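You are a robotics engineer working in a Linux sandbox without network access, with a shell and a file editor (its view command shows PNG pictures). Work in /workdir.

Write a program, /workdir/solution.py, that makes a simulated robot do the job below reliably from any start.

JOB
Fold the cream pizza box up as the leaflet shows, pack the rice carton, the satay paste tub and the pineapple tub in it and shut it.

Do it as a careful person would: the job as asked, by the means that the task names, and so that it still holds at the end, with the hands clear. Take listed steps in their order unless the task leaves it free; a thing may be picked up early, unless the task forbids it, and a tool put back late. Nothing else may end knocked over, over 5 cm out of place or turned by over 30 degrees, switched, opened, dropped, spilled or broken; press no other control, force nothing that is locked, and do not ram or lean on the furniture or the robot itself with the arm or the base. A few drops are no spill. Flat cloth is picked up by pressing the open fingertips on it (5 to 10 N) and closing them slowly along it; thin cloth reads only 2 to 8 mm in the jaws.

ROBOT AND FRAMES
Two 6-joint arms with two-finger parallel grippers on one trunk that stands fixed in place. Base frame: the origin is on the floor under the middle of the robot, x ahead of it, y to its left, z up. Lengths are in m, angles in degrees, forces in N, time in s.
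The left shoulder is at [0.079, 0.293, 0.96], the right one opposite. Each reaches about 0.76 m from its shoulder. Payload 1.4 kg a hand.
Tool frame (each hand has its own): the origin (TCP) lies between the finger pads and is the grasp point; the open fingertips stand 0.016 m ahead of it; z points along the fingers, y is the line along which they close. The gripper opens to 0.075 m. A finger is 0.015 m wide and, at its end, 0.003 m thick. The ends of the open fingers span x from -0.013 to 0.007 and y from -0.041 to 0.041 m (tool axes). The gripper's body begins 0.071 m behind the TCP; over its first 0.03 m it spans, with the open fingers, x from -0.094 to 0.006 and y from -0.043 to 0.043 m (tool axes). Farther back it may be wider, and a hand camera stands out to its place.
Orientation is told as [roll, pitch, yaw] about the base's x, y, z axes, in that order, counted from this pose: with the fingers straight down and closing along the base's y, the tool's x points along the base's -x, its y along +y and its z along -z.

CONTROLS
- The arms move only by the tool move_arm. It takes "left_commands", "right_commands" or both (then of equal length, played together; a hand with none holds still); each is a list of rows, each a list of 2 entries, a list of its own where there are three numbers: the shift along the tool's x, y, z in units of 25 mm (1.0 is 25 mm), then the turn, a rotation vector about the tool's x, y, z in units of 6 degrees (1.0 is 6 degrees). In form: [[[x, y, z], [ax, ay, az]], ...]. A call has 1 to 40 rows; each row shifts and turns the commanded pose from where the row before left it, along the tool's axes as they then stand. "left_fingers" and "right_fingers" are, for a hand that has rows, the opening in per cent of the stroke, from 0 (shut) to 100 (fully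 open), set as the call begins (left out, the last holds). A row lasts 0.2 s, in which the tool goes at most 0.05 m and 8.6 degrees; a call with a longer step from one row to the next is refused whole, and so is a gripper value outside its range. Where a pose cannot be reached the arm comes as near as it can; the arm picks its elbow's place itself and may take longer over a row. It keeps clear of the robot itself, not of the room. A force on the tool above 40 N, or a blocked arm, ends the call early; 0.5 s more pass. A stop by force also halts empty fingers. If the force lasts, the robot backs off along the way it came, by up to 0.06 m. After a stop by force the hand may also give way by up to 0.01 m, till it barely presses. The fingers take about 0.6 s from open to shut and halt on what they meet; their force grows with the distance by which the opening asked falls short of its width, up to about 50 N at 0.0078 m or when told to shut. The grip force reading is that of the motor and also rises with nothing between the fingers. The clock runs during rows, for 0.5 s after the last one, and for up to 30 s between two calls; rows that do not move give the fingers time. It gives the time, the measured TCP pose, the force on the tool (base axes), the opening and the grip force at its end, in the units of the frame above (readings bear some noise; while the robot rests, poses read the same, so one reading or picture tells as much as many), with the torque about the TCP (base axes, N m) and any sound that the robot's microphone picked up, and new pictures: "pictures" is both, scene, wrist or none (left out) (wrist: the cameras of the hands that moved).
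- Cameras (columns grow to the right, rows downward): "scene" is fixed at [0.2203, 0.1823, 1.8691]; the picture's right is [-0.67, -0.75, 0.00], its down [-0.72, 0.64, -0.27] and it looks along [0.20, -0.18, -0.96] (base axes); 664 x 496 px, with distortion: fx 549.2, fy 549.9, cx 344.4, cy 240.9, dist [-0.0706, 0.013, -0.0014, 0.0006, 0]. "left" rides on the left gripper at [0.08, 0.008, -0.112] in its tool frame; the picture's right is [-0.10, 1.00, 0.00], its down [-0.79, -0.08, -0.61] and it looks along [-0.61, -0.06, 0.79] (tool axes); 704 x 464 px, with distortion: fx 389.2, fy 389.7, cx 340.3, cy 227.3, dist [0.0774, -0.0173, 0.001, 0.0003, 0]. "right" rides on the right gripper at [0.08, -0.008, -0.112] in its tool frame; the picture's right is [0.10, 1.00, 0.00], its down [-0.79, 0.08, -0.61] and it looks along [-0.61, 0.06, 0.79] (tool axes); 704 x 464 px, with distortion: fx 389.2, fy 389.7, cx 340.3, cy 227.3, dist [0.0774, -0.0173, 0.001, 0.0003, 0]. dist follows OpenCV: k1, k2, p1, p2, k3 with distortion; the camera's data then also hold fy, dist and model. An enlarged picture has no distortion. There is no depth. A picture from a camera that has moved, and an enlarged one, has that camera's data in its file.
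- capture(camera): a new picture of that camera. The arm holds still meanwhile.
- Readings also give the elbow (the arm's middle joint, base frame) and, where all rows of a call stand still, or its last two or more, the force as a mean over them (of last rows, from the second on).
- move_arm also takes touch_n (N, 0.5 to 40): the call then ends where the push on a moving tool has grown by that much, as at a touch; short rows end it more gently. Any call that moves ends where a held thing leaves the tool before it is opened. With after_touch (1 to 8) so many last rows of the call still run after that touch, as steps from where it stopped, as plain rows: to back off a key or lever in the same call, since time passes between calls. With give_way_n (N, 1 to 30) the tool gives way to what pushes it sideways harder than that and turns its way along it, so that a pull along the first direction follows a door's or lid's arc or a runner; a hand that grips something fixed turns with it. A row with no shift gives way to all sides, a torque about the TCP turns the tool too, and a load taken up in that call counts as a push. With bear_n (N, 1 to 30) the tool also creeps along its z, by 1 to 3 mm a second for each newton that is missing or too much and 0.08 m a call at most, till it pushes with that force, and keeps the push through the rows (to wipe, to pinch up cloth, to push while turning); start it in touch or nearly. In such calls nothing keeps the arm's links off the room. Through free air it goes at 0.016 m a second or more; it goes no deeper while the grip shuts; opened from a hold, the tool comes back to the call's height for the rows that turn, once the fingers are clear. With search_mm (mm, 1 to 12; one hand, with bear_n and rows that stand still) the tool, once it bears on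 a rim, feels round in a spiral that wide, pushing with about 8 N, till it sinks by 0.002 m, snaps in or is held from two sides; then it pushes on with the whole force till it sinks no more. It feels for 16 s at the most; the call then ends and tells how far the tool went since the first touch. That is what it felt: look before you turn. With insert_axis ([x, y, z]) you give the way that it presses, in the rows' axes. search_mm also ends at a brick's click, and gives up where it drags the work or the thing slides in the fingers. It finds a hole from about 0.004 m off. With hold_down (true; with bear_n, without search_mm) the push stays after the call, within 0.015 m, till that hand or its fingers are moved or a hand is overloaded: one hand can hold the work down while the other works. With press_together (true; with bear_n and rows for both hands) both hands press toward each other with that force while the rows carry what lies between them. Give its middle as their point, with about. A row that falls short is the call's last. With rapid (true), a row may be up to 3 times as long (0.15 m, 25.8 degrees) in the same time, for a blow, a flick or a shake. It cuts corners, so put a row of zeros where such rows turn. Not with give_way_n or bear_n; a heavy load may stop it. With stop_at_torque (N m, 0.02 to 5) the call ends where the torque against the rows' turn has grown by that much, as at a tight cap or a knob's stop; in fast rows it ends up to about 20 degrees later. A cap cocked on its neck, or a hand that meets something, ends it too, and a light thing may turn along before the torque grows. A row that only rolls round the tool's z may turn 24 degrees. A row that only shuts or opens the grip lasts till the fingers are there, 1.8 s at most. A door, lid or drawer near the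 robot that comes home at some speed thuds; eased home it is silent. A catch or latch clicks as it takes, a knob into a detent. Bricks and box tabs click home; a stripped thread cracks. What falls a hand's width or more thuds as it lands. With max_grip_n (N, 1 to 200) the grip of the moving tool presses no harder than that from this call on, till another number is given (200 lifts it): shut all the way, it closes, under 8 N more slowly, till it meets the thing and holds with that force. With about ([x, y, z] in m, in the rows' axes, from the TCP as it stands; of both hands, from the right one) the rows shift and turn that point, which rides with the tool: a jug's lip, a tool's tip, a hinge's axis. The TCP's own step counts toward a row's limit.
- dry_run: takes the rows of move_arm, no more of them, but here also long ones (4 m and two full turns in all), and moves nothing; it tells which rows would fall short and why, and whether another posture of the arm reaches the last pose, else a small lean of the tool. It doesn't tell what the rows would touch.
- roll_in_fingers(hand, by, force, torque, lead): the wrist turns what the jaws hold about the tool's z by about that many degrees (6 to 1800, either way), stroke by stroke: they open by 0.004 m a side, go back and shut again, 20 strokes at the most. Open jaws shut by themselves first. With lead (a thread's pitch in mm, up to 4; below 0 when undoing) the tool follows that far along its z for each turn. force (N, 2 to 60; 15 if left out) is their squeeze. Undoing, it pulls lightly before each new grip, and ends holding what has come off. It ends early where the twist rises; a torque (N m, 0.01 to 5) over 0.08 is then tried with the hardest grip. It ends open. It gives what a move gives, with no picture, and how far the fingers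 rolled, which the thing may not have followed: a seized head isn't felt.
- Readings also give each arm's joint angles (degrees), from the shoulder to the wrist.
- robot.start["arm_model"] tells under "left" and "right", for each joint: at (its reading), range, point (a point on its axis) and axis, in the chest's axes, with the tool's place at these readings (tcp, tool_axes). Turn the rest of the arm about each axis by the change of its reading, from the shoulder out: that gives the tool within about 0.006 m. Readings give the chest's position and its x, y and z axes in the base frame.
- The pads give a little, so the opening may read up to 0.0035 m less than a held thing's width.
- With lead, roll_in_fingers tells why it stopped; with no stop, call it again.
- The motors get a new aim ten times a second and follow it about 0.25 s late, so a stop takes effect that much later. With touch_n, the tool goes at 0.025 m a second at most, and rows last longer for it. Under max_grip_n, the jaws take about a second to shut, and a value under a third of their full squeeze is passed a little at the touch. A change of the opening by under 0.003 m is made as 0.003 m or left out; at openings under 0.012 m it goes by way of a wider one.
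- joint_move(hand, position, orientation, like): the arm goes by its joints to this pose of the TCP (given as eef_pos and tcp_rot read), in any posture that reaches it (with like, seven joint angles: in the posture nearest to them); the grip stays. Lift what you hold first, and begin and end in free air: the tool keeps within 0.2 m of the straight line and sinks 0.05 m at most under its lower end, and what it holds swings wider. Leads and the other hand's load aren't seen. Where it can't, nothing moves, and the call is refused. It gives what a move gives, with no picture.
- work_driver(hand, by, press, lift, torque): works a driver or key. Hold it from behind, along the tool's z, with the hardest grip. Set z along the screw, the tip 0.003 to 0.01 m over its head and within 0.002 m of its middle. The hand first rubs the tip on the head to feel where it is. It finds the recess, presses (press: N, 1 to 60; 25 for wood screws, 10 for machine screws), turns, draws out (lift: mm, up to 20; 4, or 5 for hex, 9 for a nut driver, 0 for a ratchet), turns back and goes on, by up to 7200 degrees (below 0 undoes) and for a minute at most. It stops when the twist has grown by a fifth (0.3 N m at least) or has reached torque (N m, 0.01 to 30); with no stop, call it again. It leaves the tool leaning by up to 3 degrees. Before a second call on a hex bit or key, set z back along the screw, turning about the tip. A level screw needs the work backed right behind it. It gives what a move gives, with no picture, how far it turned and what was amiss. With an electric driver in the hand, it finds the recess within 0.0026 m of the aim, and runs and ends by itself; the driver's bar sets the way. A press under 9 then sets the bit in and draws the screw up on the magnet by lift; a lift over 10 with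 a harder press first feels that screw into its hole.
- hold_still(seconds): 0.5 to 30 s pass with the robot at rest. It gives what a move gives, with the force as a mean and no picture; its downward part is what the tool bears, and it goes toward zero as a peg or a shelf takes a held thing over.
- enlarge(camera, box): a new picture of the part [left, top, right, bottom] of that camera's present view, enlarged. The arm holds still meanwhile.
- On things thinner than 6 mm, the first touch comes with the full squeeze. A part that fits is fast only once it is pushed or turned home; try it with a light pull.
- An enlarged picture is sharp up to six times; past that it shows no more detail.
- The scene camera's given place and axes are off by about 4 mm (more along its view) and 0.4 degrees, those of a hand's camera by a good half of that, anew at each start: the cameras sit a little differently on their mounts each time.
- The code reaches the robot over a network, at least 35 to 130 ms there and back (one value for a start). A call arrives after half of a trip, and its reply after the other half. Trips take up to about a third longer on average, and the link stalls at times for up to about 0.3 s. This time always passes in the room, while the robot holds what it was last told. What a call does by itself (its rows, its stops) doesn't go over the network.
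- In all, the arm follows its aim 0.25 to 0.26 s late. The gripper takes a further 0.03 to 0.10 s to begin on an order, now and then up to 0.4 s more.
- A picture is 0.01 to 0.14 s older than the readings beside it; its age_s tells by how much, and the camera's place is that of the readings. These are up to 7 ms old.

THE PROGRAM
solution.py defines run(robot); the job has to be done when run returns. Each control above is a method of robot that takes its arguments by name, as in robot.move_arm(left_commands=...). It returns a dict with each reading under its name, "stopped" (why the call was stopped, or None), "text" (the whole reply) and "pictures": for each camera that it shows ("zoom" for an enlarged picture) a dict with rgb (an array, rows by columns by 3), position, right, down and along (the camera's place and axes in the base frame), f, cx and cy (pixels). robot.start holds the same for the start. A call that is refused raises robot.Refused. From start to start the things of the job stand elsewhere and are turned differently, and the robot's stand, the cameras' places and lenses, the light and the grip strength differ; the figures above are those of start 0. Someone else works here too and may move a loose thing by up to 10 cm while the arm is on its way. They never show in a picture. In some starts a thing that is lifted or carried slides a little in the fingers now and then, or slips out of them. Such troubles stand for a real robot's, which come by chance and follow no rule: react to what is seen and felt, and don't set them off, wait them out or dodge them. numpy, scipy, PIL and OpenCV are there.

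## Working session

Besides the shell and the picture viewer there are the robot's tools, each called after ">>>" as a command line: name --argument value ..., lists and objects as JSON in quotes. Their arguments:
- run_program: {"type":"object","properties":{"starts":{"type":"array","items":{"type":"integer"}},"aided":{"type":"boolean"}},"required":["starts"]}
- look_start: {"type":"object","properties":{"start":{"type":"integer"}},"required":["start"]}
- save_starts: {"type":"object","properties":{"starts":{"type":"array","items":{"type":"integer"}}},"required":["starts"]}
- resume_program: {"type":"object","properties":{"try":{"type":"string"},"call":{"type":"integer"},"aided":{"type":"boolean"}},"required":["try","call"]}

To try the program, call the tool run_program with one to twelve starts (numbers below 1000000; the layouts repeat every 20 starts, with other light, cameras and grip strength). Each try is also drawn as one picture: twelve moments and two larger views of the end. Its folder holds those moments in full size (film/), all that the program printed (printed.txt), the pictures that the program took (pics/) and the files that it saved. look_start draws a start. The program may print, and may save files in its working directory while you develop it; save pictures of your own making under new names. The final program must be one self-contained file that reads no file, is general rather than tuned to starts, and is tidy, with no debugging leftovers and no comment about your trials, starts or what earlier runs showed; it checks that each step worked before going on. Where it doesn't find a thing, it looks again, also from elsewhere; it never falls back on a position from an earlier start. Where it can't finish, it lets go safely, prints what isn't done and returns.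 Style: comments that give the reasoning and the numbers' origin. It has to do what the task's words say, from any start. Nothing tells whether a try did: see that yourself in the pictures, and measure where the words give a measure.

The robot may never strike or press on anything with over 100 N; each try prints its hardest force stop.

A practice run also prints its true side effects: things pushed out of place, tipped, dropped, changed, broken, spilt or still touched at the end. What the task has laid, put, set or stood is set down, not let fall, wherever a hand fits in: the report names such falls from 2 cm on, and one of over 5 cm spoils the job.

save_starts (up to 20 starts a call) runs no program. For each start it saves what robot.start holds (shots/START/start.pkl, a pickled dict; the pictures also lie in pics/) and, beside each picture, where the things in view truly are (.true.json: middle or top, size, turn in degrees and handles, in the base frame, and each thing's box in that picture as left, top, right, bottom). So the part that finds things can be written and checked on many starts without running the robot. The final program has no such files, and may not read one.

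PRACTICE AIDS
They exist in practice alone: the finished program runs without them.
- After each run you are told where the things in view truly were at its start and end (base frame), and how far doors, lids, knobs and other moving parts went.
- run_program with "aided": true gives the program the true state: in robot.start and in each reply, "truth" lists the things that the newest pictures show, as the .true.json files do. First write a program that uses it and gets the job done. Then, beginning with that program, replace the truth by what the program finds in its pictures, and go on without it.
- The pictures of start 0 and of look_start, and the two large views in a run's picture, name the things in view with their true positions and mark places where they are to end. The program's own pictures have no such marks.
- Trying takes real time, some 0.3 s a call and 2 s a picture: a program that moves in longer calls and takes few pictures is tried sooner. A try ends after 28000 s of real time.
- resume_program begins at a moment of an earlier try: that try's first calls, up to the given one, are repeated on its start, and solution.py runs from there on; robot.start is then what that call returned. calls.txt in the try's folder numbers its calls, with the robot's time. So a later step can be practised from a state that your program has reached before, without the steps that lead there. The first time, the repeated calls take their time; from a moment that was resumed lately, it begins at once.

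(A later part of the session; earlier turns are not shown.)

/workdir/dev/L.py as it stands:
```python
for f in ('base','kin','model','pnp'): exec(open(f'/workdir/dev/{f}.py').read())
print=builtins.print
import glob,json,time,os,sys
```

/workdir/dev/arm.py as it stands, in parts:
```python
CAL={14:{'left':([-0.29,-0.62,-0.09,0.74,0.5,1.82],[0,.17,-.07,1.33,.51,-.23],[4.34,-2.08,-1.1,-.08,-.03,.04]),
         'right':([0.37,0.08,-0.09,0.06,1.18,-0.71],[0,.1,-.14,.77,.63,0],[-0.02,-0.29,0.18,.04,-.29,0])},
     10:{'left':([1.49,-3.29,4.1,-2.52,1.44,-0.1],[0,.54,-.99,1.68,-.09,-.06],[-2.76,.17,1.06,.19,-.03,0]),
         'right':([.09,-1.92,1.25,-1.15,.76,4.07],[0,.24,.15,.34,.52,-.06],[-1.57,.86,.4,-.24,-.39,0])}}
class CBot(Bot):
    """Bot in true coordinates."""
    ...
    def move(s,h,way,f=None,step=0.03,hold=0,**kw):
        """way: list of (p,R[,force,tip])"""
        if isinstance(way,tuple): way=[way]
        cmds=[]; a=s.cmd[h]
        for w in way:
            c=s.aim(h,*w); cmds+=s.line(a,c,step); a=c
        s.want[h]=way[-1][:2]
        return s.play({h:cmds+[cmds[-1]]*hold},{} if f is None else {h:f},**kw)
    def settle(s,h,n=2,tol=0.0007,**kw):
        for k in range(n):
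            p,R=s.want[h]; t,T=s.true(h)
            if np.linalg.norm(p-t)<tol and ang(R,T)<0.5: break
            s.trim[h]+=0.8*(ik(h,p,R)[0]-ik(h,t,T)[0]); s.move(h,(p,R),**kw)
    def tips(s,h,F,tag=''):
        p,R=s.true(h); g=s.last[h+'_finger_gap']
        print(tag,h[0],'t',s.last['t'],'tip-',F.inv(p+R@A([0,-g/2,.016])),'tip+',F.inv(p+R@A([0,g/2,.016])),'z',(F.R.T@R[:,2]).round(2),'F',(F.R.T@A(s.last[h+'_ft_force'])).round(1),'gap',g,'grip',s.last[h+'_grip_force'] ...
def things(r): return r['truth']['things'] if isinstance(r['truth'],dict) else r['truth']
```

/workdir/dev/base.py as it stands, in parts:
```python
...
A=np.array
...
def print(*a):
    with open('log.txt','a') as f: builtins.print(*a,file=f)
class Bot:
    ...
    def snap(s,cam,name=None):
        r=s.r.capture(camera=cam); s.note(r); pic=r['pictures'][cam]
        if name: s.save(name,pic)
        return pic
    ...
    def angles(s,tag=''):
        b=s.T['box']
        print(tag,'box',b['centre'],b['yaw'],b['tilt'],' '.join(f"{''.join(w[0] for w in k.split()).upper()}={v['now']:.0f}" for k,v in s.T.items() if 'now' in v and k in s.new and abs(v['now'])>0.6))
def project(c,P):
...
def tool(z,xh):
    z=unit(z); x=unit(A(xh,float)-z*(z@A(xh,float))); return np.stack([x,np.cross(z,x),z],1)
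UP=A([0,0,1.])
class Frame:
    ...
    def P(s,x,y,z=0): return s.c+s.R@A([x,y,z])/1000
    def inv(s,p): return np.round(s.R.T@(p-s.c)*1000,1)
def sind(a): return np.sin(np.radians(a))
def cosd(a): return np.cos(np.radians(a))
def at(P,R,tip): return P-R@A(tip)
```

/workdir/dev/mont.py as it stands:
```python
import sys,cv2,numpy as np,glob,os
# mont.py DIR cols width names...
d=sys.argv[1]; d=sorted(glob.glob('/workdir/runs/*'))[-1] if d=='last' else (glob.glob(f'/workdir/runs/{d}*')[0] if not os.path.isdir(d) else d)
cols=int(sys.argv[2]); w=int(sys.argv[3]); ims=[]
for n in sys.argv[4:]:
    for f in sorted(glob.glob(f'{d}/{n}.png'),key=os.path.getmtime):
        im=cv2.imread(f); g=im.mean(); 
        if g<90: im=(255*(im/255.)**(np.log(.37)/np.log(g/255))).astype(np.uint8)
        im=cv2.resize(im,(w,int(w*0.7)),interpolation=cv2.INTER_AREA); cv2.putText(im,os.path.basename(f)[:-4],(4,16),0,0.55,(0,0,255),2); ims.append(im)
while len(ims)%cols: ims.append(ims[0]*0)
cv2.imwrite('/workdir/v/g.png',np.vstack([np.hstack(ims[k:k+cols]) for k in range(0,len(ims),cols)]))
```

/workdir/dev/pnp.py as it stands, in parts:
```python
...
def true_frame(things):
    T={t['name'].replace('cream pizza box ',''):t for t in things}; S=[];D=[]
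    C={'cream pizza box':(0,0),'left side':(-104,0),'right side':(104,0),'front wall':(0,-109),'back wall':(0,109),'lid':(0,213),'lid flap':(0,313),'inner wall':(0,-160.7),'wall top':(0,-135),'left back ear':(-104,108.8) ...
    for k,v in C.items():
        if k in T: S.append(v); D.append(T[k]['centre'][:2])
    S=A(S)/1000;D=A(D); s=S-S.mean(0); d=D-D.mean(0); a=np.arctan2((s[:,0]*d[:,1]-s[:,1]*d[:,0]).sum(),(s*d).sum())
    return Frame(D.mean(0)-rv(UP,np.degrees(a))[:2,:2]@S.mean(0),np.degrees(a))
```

>>> run_program --starts '[14]' --aided true

```text
start 14: the program ran to its end; ended at 104 s after 54 calls; force stops 0; side effects: kit box is still touched; picture: runs/016_start14/film.png
truly, at the start (base frame, m): cream pizza box middle [0.385, 0.036, 0.742], turned -4.0 degrees; rice carton middle [0.541, -0.269, 0.764], turned -99.0 degrees; cream pizza box inside top [0.385, 0.038, 0.743], turned -4.0 degrees; satay paste tub middle [0.37, -0.243, 0.765], turned -99.0 degrees; pineapple tub middle [0.454, -0.256, 0.765], turned -99.0 degrees; cream pizza box left side middle [0.281, 0.043, 0.742], turned to -0.0 degrees (shut 90.0, open 0.0); cream pizza box left back ear middle [0.288, 0.151, 0.742], turned to -0.0 degrees (shut 90.0, open 0.0); rice kit board middle [0.454, -0.256, 0.744], turned -99.0 degrees; cream pizza box back wall middle [0.392, 0.145, 0.742], turned to -0.0 degrees (shut 90.0, open 0.0); cream pizza box inner wall middle [0.374, -0.124, 0.742], turned to 0.0 degrees (shut 90.0, open 0.0); cream pizza box wall top middle [0.376, -0.099, 0.742], turned to 0.0 degrees (shut 90.0, open 0.0); cream pizza box left front ear middle [0.274, -0.069, 0.742], turned to -0.0 degrees (shut 90.0, open 0.0); cream pizza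 box front wall middle [0.377, -0.073, 0.742], turned to -0.0 degrees (shut 90.0, open 0.0); cream pizza box right side middle [0.489, 0.029, 0.742], turned to -0.0 degrees (shut 90.0, open 0.0); cream pizza box left lid wing middle [0.305, 0.258, 0.741], turned to 0.0 degrees (shut 90.0, open 0.0); cream pizza box right back ear middle [0.496, 0.137, 0.742], turned to -0.0 degrees (shut 90.0, open 0.0)
truly, at the end (base frame, m): cream pizza box middle [0.385, 0.036, 0.741], turned -4.0 degrees; rice carton middle [0.541, -0.269, 0.764], turned -99.0 degrees; cream pizza box inside top [0.385, 0.038, 0.743], turned -4.0 degrees; satay paste tub middle [0.37, -0.243, 0.765], turned -99.0 degrees; pineapple tub middle [0.454, -0.256, 0.765], turned -99.0 degrees; cream pizza box front wall middle [0.377, -0.073, 0.742], turned to 0.2 degrees (shut 90.0, open 0.0); cream pizza box wall top middle [0.376, -0.099, 0.742], turned to -0.0 degrees (shut 90.0, open 0.0); cream pizza box inner wall middle [0.374, -0.124, 0.742], turned to -0.0 degrees (shut 90.0, open 0.0); cream pizza box right front ear middle [0.481, -0.083, 0.742], turned to 0.2 degrees (shut 90.0, open 0.0); cream pizza box left front ear middle [0.274, -0.069, 0.742], turned to 0.2 degrees (shut 90.0, open 0.0); cream pizza box right side middle [0.489, 0.029, 0.741], turned to 0.0 degrees (shut 90.0, open 0.0); cream pizza box left side middle [0.281, 0.043, 0.742], turned to 0.0 degrees (shut 90.0, open 0.0); cream pizza box back wall middle [0.392, 0.145, 0.741], turned to 0.0 degrees (shut 90.0, open 0.0); cream pizza box left back ear middle [0.288, 0.151, 0.742], turned to 0.0 degrees (shut 90.0, open 0.0); cream pizza box right back ear middle [0.496, 0.137, 0.742], turned to 0.0 degrees (shut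 90.0, open 0.0); cream pizza box lid middle [0.399, 0.249, 0.741], turned to -0.0 degrees (shut 90.0, open 0.0)
truly, parts that move: cream pizza box left side turns from 90 (shut) to 0 (open) degrees: -0 at the start, -0 to -0 on the way, 0 at the end; cream pizza box left back ear turns from 90 (shut) to 0 (open) degrees: -0 at the start, -0 to -0 on the way, 0 at the end; cream pizza box back wall turns from 90 (shut) to 0 (open) degrees: -0 at the start, -0 to -0 on the way, 0 at the end; cream pizza box inner wall turns from 90 (shut) to 0 (open) degrees: 0 at the start, 0 to 0 on the way, -0 at the end; cream pizza box wall top turns from 90 (shut) to 0 (open) degrees: 0 at the start, 0 to 0 on the way, -0 at the end; cream pizza box left front ear turns from 90 (shut) to 0 (open) degrees: -0 at the start, -0 to 0.3 on the way, 0.2 at the end; cream pizza box front wall turns from 90 (shut) to 0 (open) degrees: -0 at the start, -0 to 0.3 on the way, 0.2 at the end; cream pizza box right side turns from 90 (shut) to 0 (open) degrees: -0 at the start, -0 to -0 on the way, 0 at the end
```

```bash
cd /workdir; dev/lg; python3 dev/mont.py last 5 380 's*'
```

```text
 r t 13.6 tip- [ -0.9 -59.4   1.5] tip+ [ -0.9 -59.4   1.5] z [-0.    0.76 -0.65] F [ 1.3  0.2 14.5] gap 0.0 grip 37.6
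above l t 17.6 tip- [  0.1 260.1  21.4] tip+ [ -0.3 334.3  10.7] z [ 0.   -0.14 -0.99] F [-0.5  0.3  0.3] gap 0.075 grip 0.1
touch l t 19.4 tip- [ -0.6 260.3  11.3] tip+ [ -1.  334.6   0.6] z [-0.   -0.14 -0.99] F [-0.9 -0.9  3.9] gap 0.075 grip 0.1
push l t 21.0 tip- [ -0.7 257.2  12. ] tip+ [ -1.1 331.4   0.9] z [-0.   -0.15 -0.99] F [-0.1  3.  -0.2] gap 0.075 grip 0.2
lift l t 22.7 tip- [ -1.1 254.3  48.7] tip+ [ -1.2 328.6  38.2] z [-0.01 -0.14 -0.99] F [ 0.1  2.9 -0.4] gap 0.075 grip 0.8
a10 box [0.385, 0.036, 0.741] -4.0 0 L=5
lift l t 24.5 tip- [ -1.  244.1  89.7] tip+ [ -1.2 318.3  79.2] z [-0.01 -0.14 -0.99] F [ 0.3  3.5 -0.4] gap 0.075 grip 0.1
a20 box [0.385, 0.036, 0.741] -4.0 0 LF=1 L=10
lift l t 26.3 tip- [ -0.8 217.1 129.4] tip+ [ -0.6 291.2 117.4] z [-0.01 -0.16 -0.99] F [2.6 0.5 0.5] gap 0.075 grip 0.1
a30 box [0.385, 0.036, 0.741] -4.0 0 LF=1
lift l t 28.1 tip- [ -1.6 191.5 162.2] tip+ [ -1.8 265.3 149.2] z [-0.02 -0.17 -0.98] F [ 1.3 -0.2 -0.6] gap 0.075 grip 0.0
a40 box [0.385, 0.036, 0.741] -4.0 0 LF=1
rel box [0.385, 0.036, 0.741] -4.0 0 LF=1
wait box [0.385, 0.036, 0.741] -4.0 0 LF=1
wait box [0.385, 0.036, 0.741] -4.0 0 LF=1
!! unreachable left [-33.  80.  14. 127.  49. -52.] -0.001
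!! unreachable left [-33.  80.  33. 107.  49. -52.] 0.007
   >> left hand out of reach, approached as far as the arm can: row 5 (row 5: joint 4 at its end (1 is at the shoulder); short by 0.012 m and 6.0 degrees)
push l t 44.4 tip- [ -3.1 148.3 152.7] tip+ [ -3.1 148.3 152.7] z [-0.01 -0.59 -0.81] F [-0.4  0.2 -0.1] gap 0.0 grip 35.4
b50 box [0.385, 0.036, 0.741] -4.0 0 
rel50 box [0.385, 0.036, 0.741] -4.0 0 LF=1
push l t 49.6 tip- [ -3.6  91.1 165.3] tip+ [ -3.6  91.1 165.3] z [-0.01 -0.59 -0.81] F [ 0.8 -0.6 -0.1] gap 0.0 grip 35.7
b70 box [0.385, 0.036, 0.741] -4.0 0 
rel70 box [0.385, 0.036, 0.741] -4.0 0 LF=1
push l t 56.0 tip- [ -4.2  32.3 158.6] tip+ [ -4.2  32.3 158.6] z [-0.   -0.59 -0.81] F [ 0.4 -0.3 -0.1] gap 0.0 grip 35.5
b90 box [0.385, 0.036, 0.741] -4.0 0 
rel90 box [0.385, 0.036, 0.741] -4.0 0 
push l t 62.4 tip- [ -3.5 -19.  130.9] tip+ [ -3.5 -19.  130.9] z [-0.01 -0.59 -0.81] F [ 0.  -0.1  0.7] gap 0.0 grip 35.8
b110 box [0.385, 0.036, 0.741] -4.0 0 
rel110 box [0.385, 0.036, 0.741] -4.0 0 
push l t 68.5 tip- [ -3.  -49.3  99.1] tip+ [ -3.  -49.3  99.1] z [-0.01 -0.59 -0.81] F [-0.1 -0.3  1. ] gap 0.0 grip 35.8
b125 box [0.385, 0.036, 0.741] -4.0 0 
rel125 box [0.385, 0.036, 0.741] -4.0 0 
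wait box [0.385, 0.036, 0.741] -4.0 0 
wait box [0.385, 0.036, 0.741] -4.0 0 
wait box [0.385, 0.036, 0.741] -4.0 0 
```

View /workdir/v/g.png

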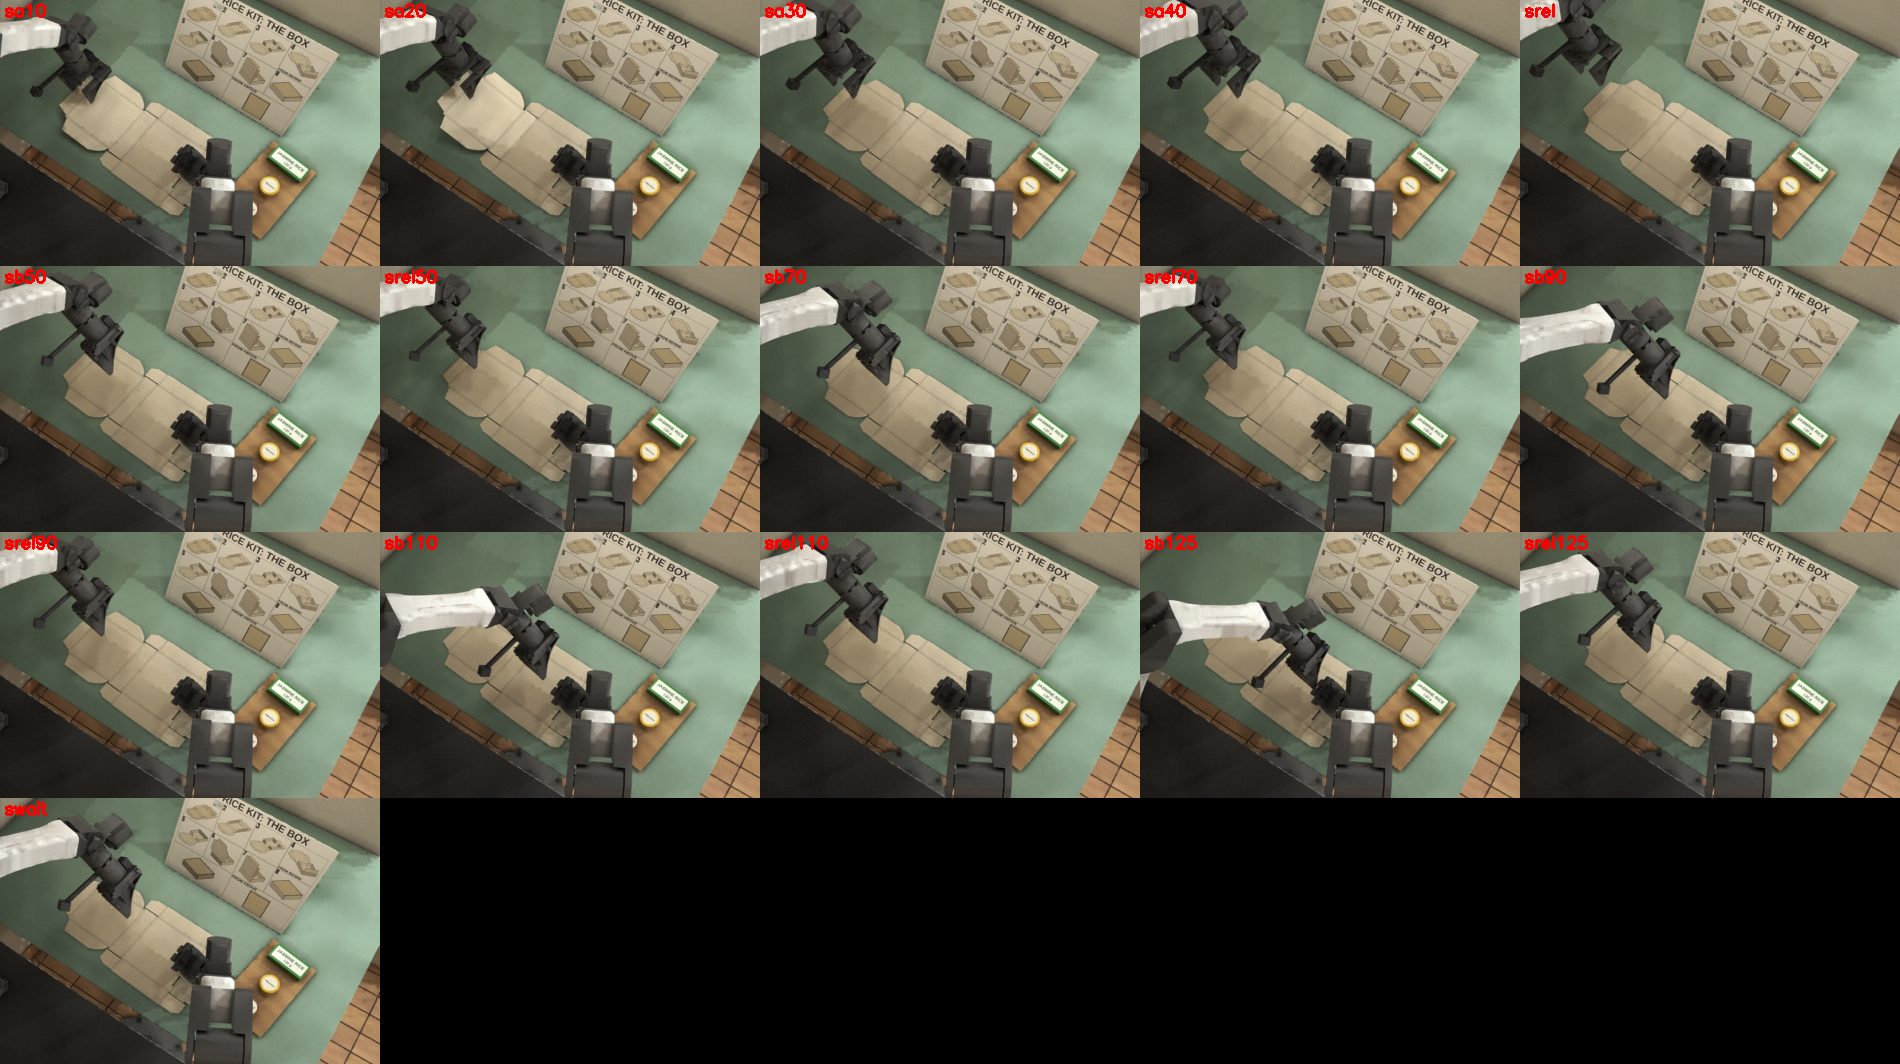

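```bash
cd /workdir; cat > /tmp/a.py <<'E'
exec(open('/workdir/dev/L.py').read())
ims=[]
for n in ('sa10','sa20','sa30'):
    im=cv2.imread(f'runs/016_start14/{n}.png')[90:330,70:330]; ims.append(cv2.resize(im,None,fx=2.5,fy=2.5,interpolation=cv2.INTER_CUBIC))
cv2.imwrite('v/g.png',np.hstack(ims))
E
python3 /tmp/a.py; ls runs/016_start14/pics | head -20; cat runs/016_start14/calls.txt | head -30 | cut -c1-200
```

```text
000_left.json
000_left.png
000_right.json
000_right.png
000_scene.json
000_scene.png
019_scene.json
019_scene.png
021_scene.json
021_scene.png
023_scene.json
023_scene.png
025_scene.json
025_scene.png
027_scene.json
027_scene.png
029_scene.json
029_scene.png
031_scene.json
031_scene.png
1 2.6 s move_arm
2 6.1 s move_arm
3 7.3 s move_arm
4 8.1 s move_arm
5 9.0 s move_arm
6 11.8 s move_arm
7 13.6 s move_arm
8 15.1 s move_arm
9 15.9 s move_arm
10 16.7 s move_arm
11 17.6 s move_arm
12 19.4 s move_arm
13 21.0 s move_arm
14 22.7 s move_arm
15 22.8 s capture
16 24.5 s move_arm
17 24.6 s capture
18 26.3 s move_arm
19 26.4 s capture
20 28.1 s move_arm
21 28.2 s capture
22 30.2 s move_arm
23 30.4 s capture
24 35.0 s hold_still
25 35.1 s capture
26 39.8 s hold_still
27 39.9 s capture
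28 41.6 s move_arm
29 44.4 s move_arm
30 44.5 s capture
```

View /workdir/v/g.png

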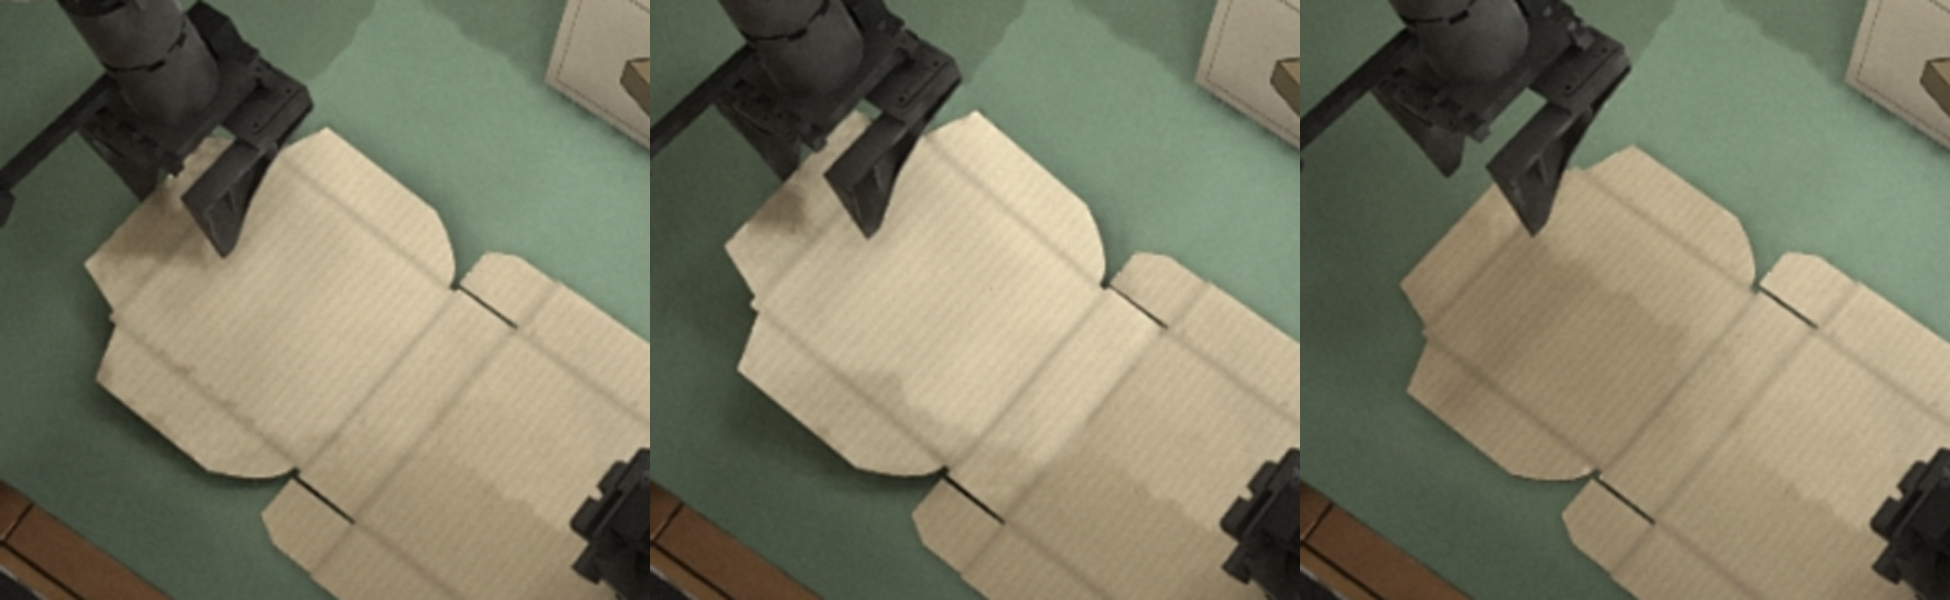

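```bash
cd /workdir; python3 - <<'E'
s=open('dev/base.py').read()
s=s.replace("""if 'now' in v and k in s.new and abs(v['now'])>0.6))""","""if 'now' in v and k in s.new and abs(v['now'])>0.6),'| unseen',','.join(''.join(w[0] for w in k.split()).upper() for k,v in s.T.items() if ('now' in v or k=='box') and k not in s.new))""")
open('dev/base.py','w').write(s)
E
cat > dev/e8.py <<'E'
def run(robot):
    b=CBot(robot,CAL[14]); F=true_frame(things(robot.start)); h='left'
    def Rt(t): return tool(-F.ey*sind(t)-UP*cosd(t),-F.ex)
    tip=[0,.0375,.015]
    def W(t,y,z,fy=0,fz=0): R=Rt(t); return at(F.P(0,y,z),R,tip),R,F.ey*fy+UP*fz,tip
    def pic(n): b.snap('scene','s'+n); s1=b.new; b.snap('right'); b.new=b.new+s1; b.angles(n)
    b.move(h,W(8,336,120),100)
    RR=tool(F.ey*1.2-UP,-F.ey); t0=[0,0,.016]
    def H(z,N): return at(F.P(0,-60,z),RR,t0),RR,-UP*N,t0
    b.move('right',H(100,0),0); b.move('right',H(12,0)); b.settle('right'); b.move('right',[H(3,0),H(3,5)],step=.004); b.move('right',H(3,15),step=.01); b.tips('right',F)
    b.move(h,W(4,335,12)); b.settle(h,3); b.tips(h,F,'above')
    b.move(h,[W(4,335,1),W(4,335,1,0,-2)],step=.003); b.tips(h,F,'touch')
    b.move(h,W(4,331,1,-3,-1),step=.004); b.tips(h,F,'push')
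    def arc(a,f,r=244.5): return W(4-a*.6,86.5+r*cosd(a),1+r*sind(a),-f*cosd(a),-f*sind(a))
    b.move(h,[arc(a,3.5,244.5-a*a/600) for a in (3,8,16,25,34,43,52,60)],step=.05); b.tips(h,F,'lift'); pic('a60')
    b.move(h,W(-30,260,260),step=.01); pic('rel')
    for k in range(2):
        robot.hold_still(seconds=4); pic('wait')
E
dev/mk e8
```

```text
(no output)
```

>>> run_program --starts '[14]' --aided true

```text
start 14: the program ran to its end; ended at 36 s after 25 calls; force stops 0; side effects: kit box is still touched; picture: runs/017_start14/film.png
truly, at the start (base frame, m): cream pizza box middle [0.385, 0.036, 0.742], turned -4.0 degrees; rice carton middle [0.541, -0.269, 0.764], turned -99.0 degrees; cream pizza box inside top [0.385, 0.038, 0.743], turned -4.0 degrees; satay paste tub middle [0.37, -0.243, 0.765], turned -99.0 degrees; pineapple tub middle [0.454, -0.256, 0.765], turned -99.0 degrees; cream pizza box left side middle [0.281, 0.043, 0.742], turned to -0.0 degrees (shut 90.0, open 0.0); cream pizza box left back ear middle [0.288, 0.151, 0.742], turned to -0.0 degrees (shut 90.0, open 0.0); rice kit board middle [0.454, -0.256, 0.744], turned -99.0 degrees; cream pizza box back wall middle [0.392, 0.145, 0.742], turned to -0.0 degrees (shut 90.0, open 0.0); cream pizza box inner wall middle [0.374, -0.124, 0.742], turned to 0.0 degrees (shut 90.0, open 0.0); cream pizza box wall top middle [0.376, -0.099, 0.742], turned to 0.0 degrees (shut 90.0, open 0.0); cream pizza box left front ear middle [0.274, -0.069, 0.742], turned to -0.0 degrees (shut 90.0, open 0.0); cream pizza box front wall middle [0.377, -0.073, 0.742], turned to -0.0 degrees (shut 90.0, open 0.0); cream pizza box right side middle [0.489, 0.029,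 0.742], turned to -0.0 degrees (shut 90.0, open 0.0); cream pizza box left lid wing middle [0.305, 0.258, 0.741], turned to 0.0 degrees (shut 90.0, open 0.0); cream pizza box right back ear middle [0.496, 0.137, 0.742], turned to -0.0 degrees (shut 90.0, open 0.0)
truly, at the end (base frame, m): cream pizza box middle [0.385, 0.036, 0.741], turned -4.0 degrees; rice carton middle [0.541, -0.269, 0.764], turned -99.0 degrees; cream pizza box inside top [0.385, 0.038, 0.743], turned -4.0 degrees; satay paste tub middle [0.37, -0.243, 0.765], turned -99.0 degrees; pineapple tub middle [0.454, -0.256, 0.765], turned -99.0 degrees; cream pizza box front wall middle [0.377, -0.073, 0.742], turned to 0.2 degrees (shut 90.0, open 0.0); cream pizza box wall top middle [0.376, -0.099, 0.742], turned to 0.0 degrees (shut 90.0, open 0.0); cream pizza box inner wall middle [0.374, -0.124, 0.742], turned to -0.0 degrees (shut 90.0, open 0.0); cream pizza box right front ear middle [0.481, -0.083, 0.742], turned to 0.2 degrees (shut 90.0, open 0.0); cream pizza box left front ear middle [0.274, -0.069, 0.742], turned to 0.2 degrees (shut 90.0, open 0.0); cream pizza box right side middle [0.489, 0.029, 0.741], turned to 0.0 degrees (shut 90.0, open 0.0); cream pizza box left side middle [0.281, 0.043, 0.741], turned to 0.0 degrees (shut 90.0, open 0.0); cream pizza box back wall middle [0.392, 0.145, 0.741], turned to -0.0 degrees (shut 90.0, open 0.0); cream pizza box right back ear middle [0.496, 0.137, 0.742], turned to 0.0 degrees (shut 90.0, open 0.0); cream pizza box left back ear middle [0.288, 0.151, 0.742], turned to 0.0 degrees (shut 90.0, open 0.0); cream pizza box lid middle [0.399, 0.248, 0.755], turned to 9.6 degrees (shut 90.0, open 0.0)
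truly, parts that move: cream pizza box left side turns from 90 (shut) to 0 (open) degrees: -0 at the start, -0 to -0 on the way, 0 at the end; cream pizza box left back ear turns from 90 (shut) to 0 (open) degrees: -0 at the start, -0 to -0 on the way, 0 at the end; cream pizza box back wall turns from 90 (shut) to 0 (open) degrees: -0 at the start, -0 to -0 on the way, -0 at the end; cream pizza box inner wall turns from 90 (shut) to 0 (open) degrees: 0 at the start, 0 to 0 on the way, -0 at the end; cream pizza box wall top turns from 90 (shut) to 0 (open) degrees: 0 at the start, 0 to 0 on the way, 0 at the end; cream pizza box left front ear turns from 90 (shut) to 0 (open) degrees: -0 at the start, -0 to 0.2 on the way, 0.2 at the end; cream pizza box front wall turns from 90 (shut) to 0 (open) degrees: -0 at the start, -0 to 0.2 on the way, 0.2 at the end; cream pizza box right side turns from 90 (shut) to 0 (open) degrees: -0 at the start, -0 to -0 on the way, 0 at the end
```

```bash
cd /workdir; dev/lg; python3 dev/mont.py last 3 500 's*'
```

```text
 r t 13.7 tip- [ -1.3 -60.2   1.1] tip+ [ -1.3 -60.2   1.1] z [-0.    0.76 -0.64] F [ 0.2  0.7 14.3] gap 0.0 grip 38.0
above l t 17.7 tip- [  0.1 261.1  15.5] tip+ [ -0.3 336.   10.6] z [ 0.   -0.07 -1.  ] F [ 3.3 -0.6 -1.4] gap 0.075 grip 0.0
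touch l t 19.5 tip- [  0.3 261.    6. ] tip+ [  0.  335.8   1. ] z [ 0.   -0.07 -1.  ] F [-1.9 -0.8  1.9] gap 0.075 grip 0.1
push l t 21.1 tip- [  0.6 256.7   6.3] tip+ [  0.5 331.5   0.9] z [ 0.   -0.07 -1.  ] F [0.1 3.8 2. ] gap 0.075 grip 0.4
lift l t 23.4 tip- [  4.9 127.9 158.2] tip+ [  3.1 193.5 194.5] z [ 0.02  0.48 -0.87] F [-4.8  2.9 -0.2] gap 0.075 grip 0.1
a60 box [0.385, 0.036, 0.741] -4.0 0 L=10 | unseen LBE,LLW,LF
!! unreachable left [ 19.  32.  65.  91. 119.  17.] 0.052
   >> left hand out of reach, approached as far as the arm can: row 9 (row 9: joint 4 at its end (1 is at the shoulder); short by 0.01 m and 0.0 degrees)
rel box [0.385, 0.036, 0.741] -4.0 0 L=10 | unseen LLW,LF,RLW
wait box [0.385, 0.036, 0.741] -4.0 0 L=10 | unseen LLW,LF,RLW
wait box [0.385, 0.036, 0.741] -4.0 0 L=10 | unseen LLW,LF,RLW
```

```bash
cd /workdir; cat > dev/e8.py <<'E'
def run(robot):
    b=CBot(robot,CAL[14]); F=true_frame(things(robot.start)); h='left'
    def Rt(t): return tool(-F.ey*sind(t)-UP*cosd(t),-F.ex)
    tip=[0,.0375,.015]
    def W(t,y,z,fy=0,fz=0): R=Rt(t); return at(F.P(0,y,z),R,tip),R,F.ey*fy+UP*fz,tip
    def pic(n):
        b.snap('scene','s'+n); s1=b.new; b.snap('right','r'+n); b.new=b.new+s1
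        print(n,[(k,b.T[k]['now'],F.inv(A(b.T[k]['centre']))[1:]) for k in ('back wall','lid','lid flap') if k in b.new])
    b.move(h,W(8,336,120),100)
    RR=tool(F.ey*1.2-UP,-F.ey); t0=[0,0,.016]
    def H(z,N): return at(F.P(0,-60,z),RR,t0),RR,-UP*N,t0
    b.move('right',H(100,0),0); b.move('right',H(12,0)); b.settle('right'); b.move('right',[H(3,0),H(3,5)],step=.004); b.move('right',H(3,15),step=.01); b.tips('right',F)
    b.move(h,W(4,335,12)); b.settle(h,3); b.tips(h,F,'above')
    b.move(h,[W(4,335,1),W(4,335,1,0,-2)],step=.003); b.tips(h,F,'touch')
    b.move(h,W(4,331,1,-3,-1),step=.004); b.tips(h,F,'push')
    def arc(a,f,r=244.5): return W(4-a*.6,86.5+r*cosd(a),1+r*sind(a),-f*cosd(a),-f*sind(a))
    b.move(h,[arc(a,3.5,244.5-a*a/600) for a in (3,8,16,25,34,43,52,60)],step=.05); b.tips(h,F,'lift'); pic('a60')
    R=tool(F.ex*.45-F.ey*.8-UP*.55,-F.ex)
    def T(y,z): return at(F.P(0,y,z),R,t0),R
    b.move(h,[T(300,170),T(365,100),T(350,8)],0); b.settle(h); b.move(h,T(305,8),step=.01); b.tips(h,F); pic('under')
    def push(a,r=190): return T(86.5+r*cosd(a),r*sind(a))
    a0=5
    for a1 in (20,35,50,70,90,110):
        b.move(h,[push(a) for a in np.arange(a0,a1+1,5)]); b.tips(h,F,'push'); pic(f'b{a1}')
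        a0=max(a1-55,5); b.move(h,[push(a) for a in np.arange(a1,a0-1,-5)]); pic(f'rel{a1}')
    for k in range(2):
        robot.hold_still(seconds=15); pic('wait')
E
dev/mk e8
```

```text
(no output)
```

>>> run_program --starts '[14]' --aided true

```text
start 14: the program ran to its end; ended at 100 s after 63 calls; force stops 0; side effects: kit box is still touched; kit box lid is still touched; picture: runs/018_start14/film.png
truly, at the start (base frame, m): cream pizza box middle [0.385, 0.036, 0.742], turned -4.0 degrees; rice carton middle [0.541, -0.269, 0.764], turned -99.0 degrees; cream pizza box inside top [0.385, 0.038, 0.743], turned -4.0 degrees; satay paste tub middle [0.37, -0.243, 0.765], turned -99.0 degrees; pineapple tub middle [0.454, -0.256, 0.765], turned -99.0 degrees; cream pizza box left side middle [0.281, 0.043, 0.742], turned to -0.0 degrees (shut 90.0, open 0.0); cream pizza box left back ear middle [0.288, 0.151, 0.742], turned to -0.0 degrees (shut 90.0, open 0.0); rice kit board middle [0.454, -0.256, 0.744], turned -99.0 degrees; cream pizza box back wall middle [0.392, 0.145, 0.742], turned to -0.0 degrees (shut 90.0, open 0.0); cream pizza box inner wall middle [0.374, -0.124, 0.742], turned to 0.0 degrees (shut 90.0, open 0.0); cream pizza box wall top middle [0.376, -0.099, 0.742], turned to 0.0 degrees (shut 90.0, open 0.0); cream pizza box left front ear middle [0.274, -0.069, 0.742], turned to -0.0 degrees (shut 90.0, open 0.0); cream pizza box front wall middle [0.377, -0.073, 0.742], turned to -0.0 degrees (shut 90.0, open 0.0); cream pizza box right side middle [0.489, 0.029, 0.742], turned to -0.0 degrees (shut 90.0, open 0.0); cream pizza box left lid wing middle [0.305, 0.258, 0.741], turned to 0.0 degrees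 (shut 90.0, open 0.0); cream pizza box right back ear middle [0.496, 0.137, 0.742], turned to -0.0 degrees (shut 90.0, open 0.0)
truly, at the end (base frame, m): cream pizza box middle [0.385, 0.036, 0.741], turned -4.0 degrees; rice carton middle [0.541, -0.269, 0.764], turned -99.0 degrees; cream pizza box inside top [0.385, 0.038, 0.743], turned -4.0 degrees; satay paste tub middle [0.37, -0.243, 0.765], turned -99.0 degrees; pineapple tub middle [0.454, -0.256, 0.765], turned -99.0 degrees; cream pizza box lid flap middle [0.399, 0.242, 0.931], turned to 1.3 degrees (shut 90.0, open 0.0); cream pizza box front wall middle [0.378, -0.073, 0.742], turned to 0.3 degrees (shut 90.0, open 0.0); cream pizza box wall top middle [0.376, -0.099, 0.742], turned to -0.0 degrees (shut 90.0, open 0.0); cream pizza box lid middle [0.395, 0.194, 0.844], turned to 16.6 degrees (shut 90.0, open 0.0); cream pizza box inner wall middle [0.374, -0.124, 0.742], turned to -0.0 degrees (shut 90.0, open 0.0); cream pizza box right front ear middle [0.481, -0.083, 0.742], turned to 0.2 degrees (shut 90.0, open 0.0); cream pizza box left front ear middle [0.274, -0.069, 0.742], turned to 0.2 degrees (shut 90.0, open 0.0); cream pizza box left lid wing middle [0.301, 0.202, 0.847], turned to 0.0 degrees (shut 90.0, open 0.0); cream pizza box right lid wing middle [0.49, 0.189, 0.847], turned to 0.0 degrees (shut 90.0, open 0.0); cream pizza box right side middle [0.489, 0.029, 0.741], turned to 0.0 degrees (shut 90.0, open 0.0); cream pizza box left side middle [0.281, 0.043, 0.741], turned to 0.0 degrees (shut 90.0, open 0.0)
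truly, parts that move: cream pizza box left side turns from 90 (shut) to 0 (open) degrees: -0 at the start, -0 to -0 on the way, 0 at the end; cream pizza box left back ear turns from 90 (shut) to 0 (open) degrees: -0 at the start, -0 to -0 on the way, 0 at the end; cream pizza box back wall turns from 90 (shut) to 0 (open) degrees: -0 at the start, -0 to -0 on the way, -0 at the end; cream pizza box inner wall turns from 90 (shut) to 0 (open) degrees: 0 at the start, 0 to 0 on the way, -0 at the end; cream pizza box wall top turns from 90 (shut) to 0 (open) degrees: 0 at the start, 0 to 0 on the way, -0 at the end; cream pizza box left front ear turns from 90 (shut) to 0 (open) degrees: -0 at the start, -0 to 0.3 on the way, 0.2 at the end; cream pizza box front wall turns from 90 (shut) to 0 (open) degrees: -0 at the start, -0 to 0.3 on the way, 0.3 at the end; cream pizza box right side turns from 90 (shut) to 0 (open) degrees: -0 at the start, -0 to -0 on the way, 0 at the end
```

```bash
cd /workdir; dev/lg | sed 's/array//g'; python3 dev/mont.py last 5 380 's*'
```

```text
 r t 13.6 tip- [ -1.  -60.3   1.3] tip+ [ -1.  -60.3   1.3] z [-0.    0.77 -0.64] F [ 0.9 -0.  15.2] gap 0.0 grip 37.5
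above l t 17.6 tip- [ -1.7 260.   13.9] tip+ [ -2.2 334.8   9. ] z [-0.01 -0.06 -1.  ] F [-0.1  0.3 -0.3] gap 0.075 grip 0.1
touch l t 19.4 tip- [ -0.8 260.7   5.7] tip+ [ -1.4 335.5   0.9] z [ 0.01 -0.06 -1.  ] F [-0.6  0.3  2.3] gap 0.075 grip 0.1
push l t 21.0 tip- [ -1.  256.9   6.6] tip+ [ -1.4 331.7   1.3] z [ 0.   -0.07 -1.  ] F [0.3 3.6 0.5] gap 0.075 grip 0.3
lift l t 23.3 tip- [  4.6 127.9 158.1] tip+ [  2.7 193.6 194.2] z [ 0.02  0.48 -0.88] F [-1.9  1.9 -0.3] gap 0.075 grip 0.0
a60 [('back wall', -0.0, ([109.4,   1. ])), ('lid', 6.9, ([212.6,  11. ]))]
 l t 31.1 tip- [ -1.2 306.    5.5] tip+ [ -1.2 306.    5.5] z [ 0.42 -0.75 -0.52] F [ 2.1  2.8 -1.7] gap 0.0 grip 35.4
under [('lid', 11.0, ([211.6,  17. ])), ('lid flap', 1.0, ([309.8,  36. ]))]
push l t 33.0 tip- [  2.  267.2  61. ] tip+ [  2.  267.2  61. ] z [ 0.42 -0.74 -0.52] F [ 1.4  2.6 -2.4] gap 0.0 grip 35.7
b20 [('lid', 23.7, ([200.6,  51. ])), ('lid flap', 1.2, ([284.8, 104. ]))]
rel20 [('lid', 19.6, ([207.6,  33. ])), ('lid flap', 1.2, ([299.8,  69. ]))]
push l t 37.1 tip- [  2.1 244.6 106.8] tip+ [  2.1 244.6 106.8] z [ 0.42 -0.75 -0.52] F [ 1.5  1.7 -0.8] gap 0.0 grip 35.7
b35 [('lid', 30.8, ([189.5,  69. ])), ('lid flap', 2.0, ([260.7, 138. ]))]
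rel35 [('lid', 18.1, ([207.6,  33. ])), ('lid flap', 1.8, ([299.8,  70. ]))]
push l t 42.4 tip- [  0.9 212.9 142.3] tip+ [  0.9 212.9 142.3] z [ 0.42 -0.74 -0.52] F [-0.1  1.1 -0.9] gap 0.0 grip 35.6
b50 [('lid', 33.5, ([172.5,  88. ])), ('lid flap', 1.4, ([225.7, 172. ]))]
rel50 [('lid', 15.0, ([207.6,  36. ])), ('lid flap', 1.4, ([299.8,  72. ]))]
push l t 49.0 tip- [  0.8 155.4 175.3] tip+ [  0.8 155.4 175.3] z [ 0.42 -0.74 -0.52] F [ 1.9  1.7 -0.5] gap 0.0 grip 36.2
b70 [('lid', 34.1, ([136.5, 112. ])), ('lid flap', 1.4, ([157.5, 210. ]))]
rel70 [('lid', 13.7, ([201.6,  52. ])), ('lid flap', 1.4, ([288.8, 100. ]))]
push l t 56.5 tip- [  1.6  87.7 188.1] tip+ [  1.6  87.7 188.1] z [ 0.42 -0.74 -0.52] F [ 2.1  2.1 -0.2] gap 0.0 grip 35.8
b90 [('lid', 32.7, ([ 92.4, 123. ])), ('lid flap', 1.4, ([ 77.3, 222. ]))]
rel90 [('lid', 15.2, ([185.5,  78. ])), ('lid flap', 1.4, ([258.7, 147. ]))]
push l t 64.0 tip- [  2.3  21.8 181. ] tip+ [  2.3  21.8 181. ] z [ 0.42 -0.75 -0.51] F [0.9 0.5 0.2] gap 0.0 grip 35.5
b110 [('lid', 30.0, ([ 50.2, 119. ])), ('lid flap', 1.3, ([  3.1, 206. ]))]
rel110 [('lid', 16.7, ([158.5, 104. ])), ('lid flap', 1.3, ([206.6, 192. ]))]
wait [('lid', 16.6, ([158.5, 104. ])), ('lid flap', 1.3, ([206.6, 191. ]))]
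wait [('lid', 16.6, ([158.5, 104. ])), ('lid flap', 1.3, ([206.6, 191. ]))]
```

```bash
cd /workdir; python3 - <<'E'
s=open('dev/e8.py').read()
i=s.index("    a0=5")
s=s[:i]+'''    for a1 in (20,50,80,110,125):
        b.move(h,[push(a) for a in np.arange(5,a1+1,10)]+[push(a1)],step=.04); pic(f'b{a1}')
        b.move(h,[push(a) for a in np.arange(a1,4,-10)]+[T(300,8),T(365,8)],step=.04); pic(f'rel{a1}')
        robot.hold_still(seconds=6); pic('wait')
        b.move(h,T(305,8),step=.02)
'''
s=s.replace("""print(n,[(k,b.T[k]['now'],F.inv(A(b.T[k]['centre']))[1:]) for k in ('back wall','lid','lid flap') if k in b.new])""",
"""c=F.inv(A(b.T['lid']['centre'])); pv=F.inv(A(b.T['lid']['pivot'])); tot=np.degrees(np.arctan2(c[2]-pv[2],c[1]-pv[1])); L=b.T['lid']['now']
        print(n,'L',L,'BW',round(tot-L,1),'BW2',round(np.degrees(np.arctan2(pv[2]-1.5,pv[1]-86.5)),1),'lid' in b.new)""")
open('dev/e8.py','w').write(s)
E
dev/mk e8
```

```text
(no output)
```

>>> run_program --starts '[14]' --aided true

```text
start 14: the program ran to its end; ended at 101 s after 70 calls; force stops 0; side effects: kit box is still touched; picture: runs/019_start14/film.png
truly, at the start (base frame, m): cream pizza box middle [0.385, 0.036, 0.742], turned -4.0 degrees; rice carton middle [0.541, -0.269, 0.764], turned -99.0 degrees; cream pizza box inside top [0.385, 0.038, 0.743], turned -4.0 degrees; satay paste tub middle [0.37, -0.243, 0.765], turned -99.0 degrees; pineapple tub middle [0.454, -0.256, 0.765], turned -99.0 degrees; cream pizza box left side middle [0.281, 0.043, 0.742], turned to -0.0 degrees (shut 90.0, open 0.0); cream pizza box left back ear middle [0.288, 0.151, 0.742], turned to -0.0 degrees (shut 90.0, open 0.0); rice kit board middle [0.454, -0.256,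 0.744], turned -99.0 degrees; cream pizza box back wall middle [0.392, 0.145, 0.742], turned to -0.0 degrees (shut 90.0, open 0.0); cream pizza box inner wall middle [0.374, -0.124, 0.742], turned to 0.0 degrees (shut 90.0, open 0.0); cream pizza box wall top middle [0.376, -0.099, 0.742], turned to 0.0 degrees (shut 90.0, open 0.0); cream pizza box left front ear middle [0.274, -0.069, 0.742], turned to -0.0 degrees (shut 90.0, open 0.0); cream pizza box front wall middle [0.377, -0.073, 0.742], turned to -0.0 degrees (shut 90.0, open 0.0); cream pizza box right side middle [0.489, 0.029, 0.742], turned to -0.0 degrees (shut 90.0, open 0.0); cream pizza box left lid wing middle [0.305, 0.258, 0.741], turned to 0.0 degrees (shut 90.0, open 0.0); cream pizza box right back ear middle [0.496, 0.137, 0.742], turned to -0.0 degrees (shut 90.0, open 0.0)
truly, at the end (base frame, m): cream pizza box middle [0.385, 0.035, 0.741], turned -4.0 degrees; rice carton middle [0.541, -0.269, 0.764], turned -99.0 degrees; cream pizza box inside top [0.385, 0.037, 0.743], turned -4.0 degrees; satay paste tub middle [0.37, -0.243, 0.765], turned -99.0 degrees; pineapple tub middle [0.454, -0.256, 0.765], turned -99.0 degrees; cream pizza box lid flap middle [0.405, 0.343, 0.779], turned to 0.2 degrees (shut 90.0, open 0.0); cream pizza box front wall middle [0.377, -0.074, 0.742], turned to 0.1 degrees (shut 90.0, open 0.0); cream pizza box wall top middle [0.376, -0.1, 0.742], turned to -0.0 degrees (shut 90.0, open 0.0); cream pizza box inner wall middle [0.374, -0.125, 0.742], turned to -0.0 degrees (shut 90.0, open 0.0); cream pizza box lid middle [0.399, 0.246, 0.759], turned to 11.8 degrees (shut 90.0, open 0.0); cream pizza box right front ear middle [0.481, -0.083, 0.742],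 turned to 0.1 degrees (shut 90.0, open 0.0); cream pizza box left front ear middle [0.274, -0.069, 0.742], turned to 0.1 degrees (shut 90.0, open 0.0); cream pizza box right side middle [0.489, 0.028, 0.741], turned to 0.0 degrees (shut 90.0, open 0.0); cream pizza box left side middle [0.281, 0.042, 0.741], turned to 0.0 degrees (shut 90.0, open 0.0); cream pizza box left lid wing middle [0.305, 0.256, 0.759], turned to -0.0 degrees (shut 90.0, open 0.0); cream pizza box right lid wing middle [0.493, 0.243, 0.759], turned to -0.0 degrees (shut 90.0, open 0.0)
truly, parts that move: cream pizza box left side turns from 90 (shut) to 0 (open) degrees: -0 at the start, -0 to -0 on the way, 0 at the end; cream pizza box left back ear turns from 90 (shut) to 0 (open) degrees: -0 at the start, -0 to -0 on the way, -0 at the end; cream pizza box back wall turns from 90 (shut) to 0 (open) degrees: -0 at the start, -0 to 2.9 on the way, 0.2 at the end; cream pizza box inner wall turns from 90 (shut) to 0 (open) degrees: 0 at the start, 0 to 0 on the way, -0 at the end; cream pizza box wall top turns from 90 (shut) to 0 (open) degrees: 0 at the start, 0 to 0 on the way, -0 at the end; cream pizza box left front ear turns from 90 (shut) to 0 (open) degrees: -0 at the start, -0 to 0.1 on the way, 0.1 at the end; cream pizza box front wall turns from 90 (shut) to 0 (open) degrees: -0 at the start, -0 to 0.2 on the way, 0.1 at the end; cream pizza box right side turns from 90 (shut) to 0 (open) degrees: -0 at the start, -0 to -0 on the way, 0 at the end
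```

```bash
cd /workdir; dev/lg | sed 's/array//g'; python3 dev/mont.py last 4 470 'sb*' 'srel*'
```

```text
 r t 13.6 tip- [ -0.8 -61.6   1.3] tip+ [ -0.8 -61.6   1.3] z [-0.01  0.76 -0.65] F [ 0.3 -0.3 14.2] gap 0.0 grip 38.1
above l t 15.9 tip- [  0.1 260.4  15.8] tip+ [ -0.2 335.2  10.5] z [-0.   -0.07 -1.  ] F [-0.1 -0.7 -0.3] gap 0.075 grip 0.0
touch l t 17.7 tip- [ -0.8 259.7   6. ] tip+ [ -1.1 334.5   0.6] z [ 0.   -0.07 -1.  ] F [-1.1 -0.6  2.4] gap 0.075 grip 0.0
push l t 19.3 tip- [ -0.9 256.6   6.2] tip+ [ -1.2 331.4   0.7] z [ 0.   -0.07 -1.  ] F [-0.8  3.2  1.8] gap 0.075 grip 0.6
lift l t 21.6 tip- [  1.7 128.8 157.6] tip+ [  0.4 194.3 194.1] z [ 0.01  0.49 -0.87] F [-0.5 -0.3 -1.6] gap 0.075 grip 0.1
a60 L 11.5 BW 0.5 BW2 -0.6 True
 l t 30.0 tip- [ -1.4 303.8   4.8] tip+ [ -1.4 303.8   4.8] z [ 0.42 -0.75 -0.51] F [ 0.8  1.8 -1.5] gap 0.0 grip 35.9
under L 11.5 BW 0.5 BW2 -0.6 True
b20 L 29.2 BW 3.7 BW2 4.4 True
rel20 L 17.2 BW 0.5 BW2 -0.6 True
wait L 17.2 BW 0.5 BW2 -0.6 True
b50 L 47.2 BW 13.3 BW2 12.2 True
rel50 L 17.7 BW 0.2 BW2 -0.6 True
wait L 17.7 BW 0.2 BW2 -0.6 True
b80 L 77.7 BW 17.2 BW2 17.5 True
rel80 L 31.6 BW 2.8 BW2 3.2 True
wait L 31.6 BW 2.8 BW2 3.2 True
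b110 L 108.4 BW 15.2 BW2 15.0 True
rel110 L 47.7 BW 2.7 BW2 1.9 True
wait L 47.7 BW 2.7 BW2 1.9 True
b125 L 116.2 BW 9.9 BW2 9.7 True
rel125 L 11.8 BW 0.3 BW2 0.6 True
wait L 11.8 BW 0.3 BW2 0.6 True
```

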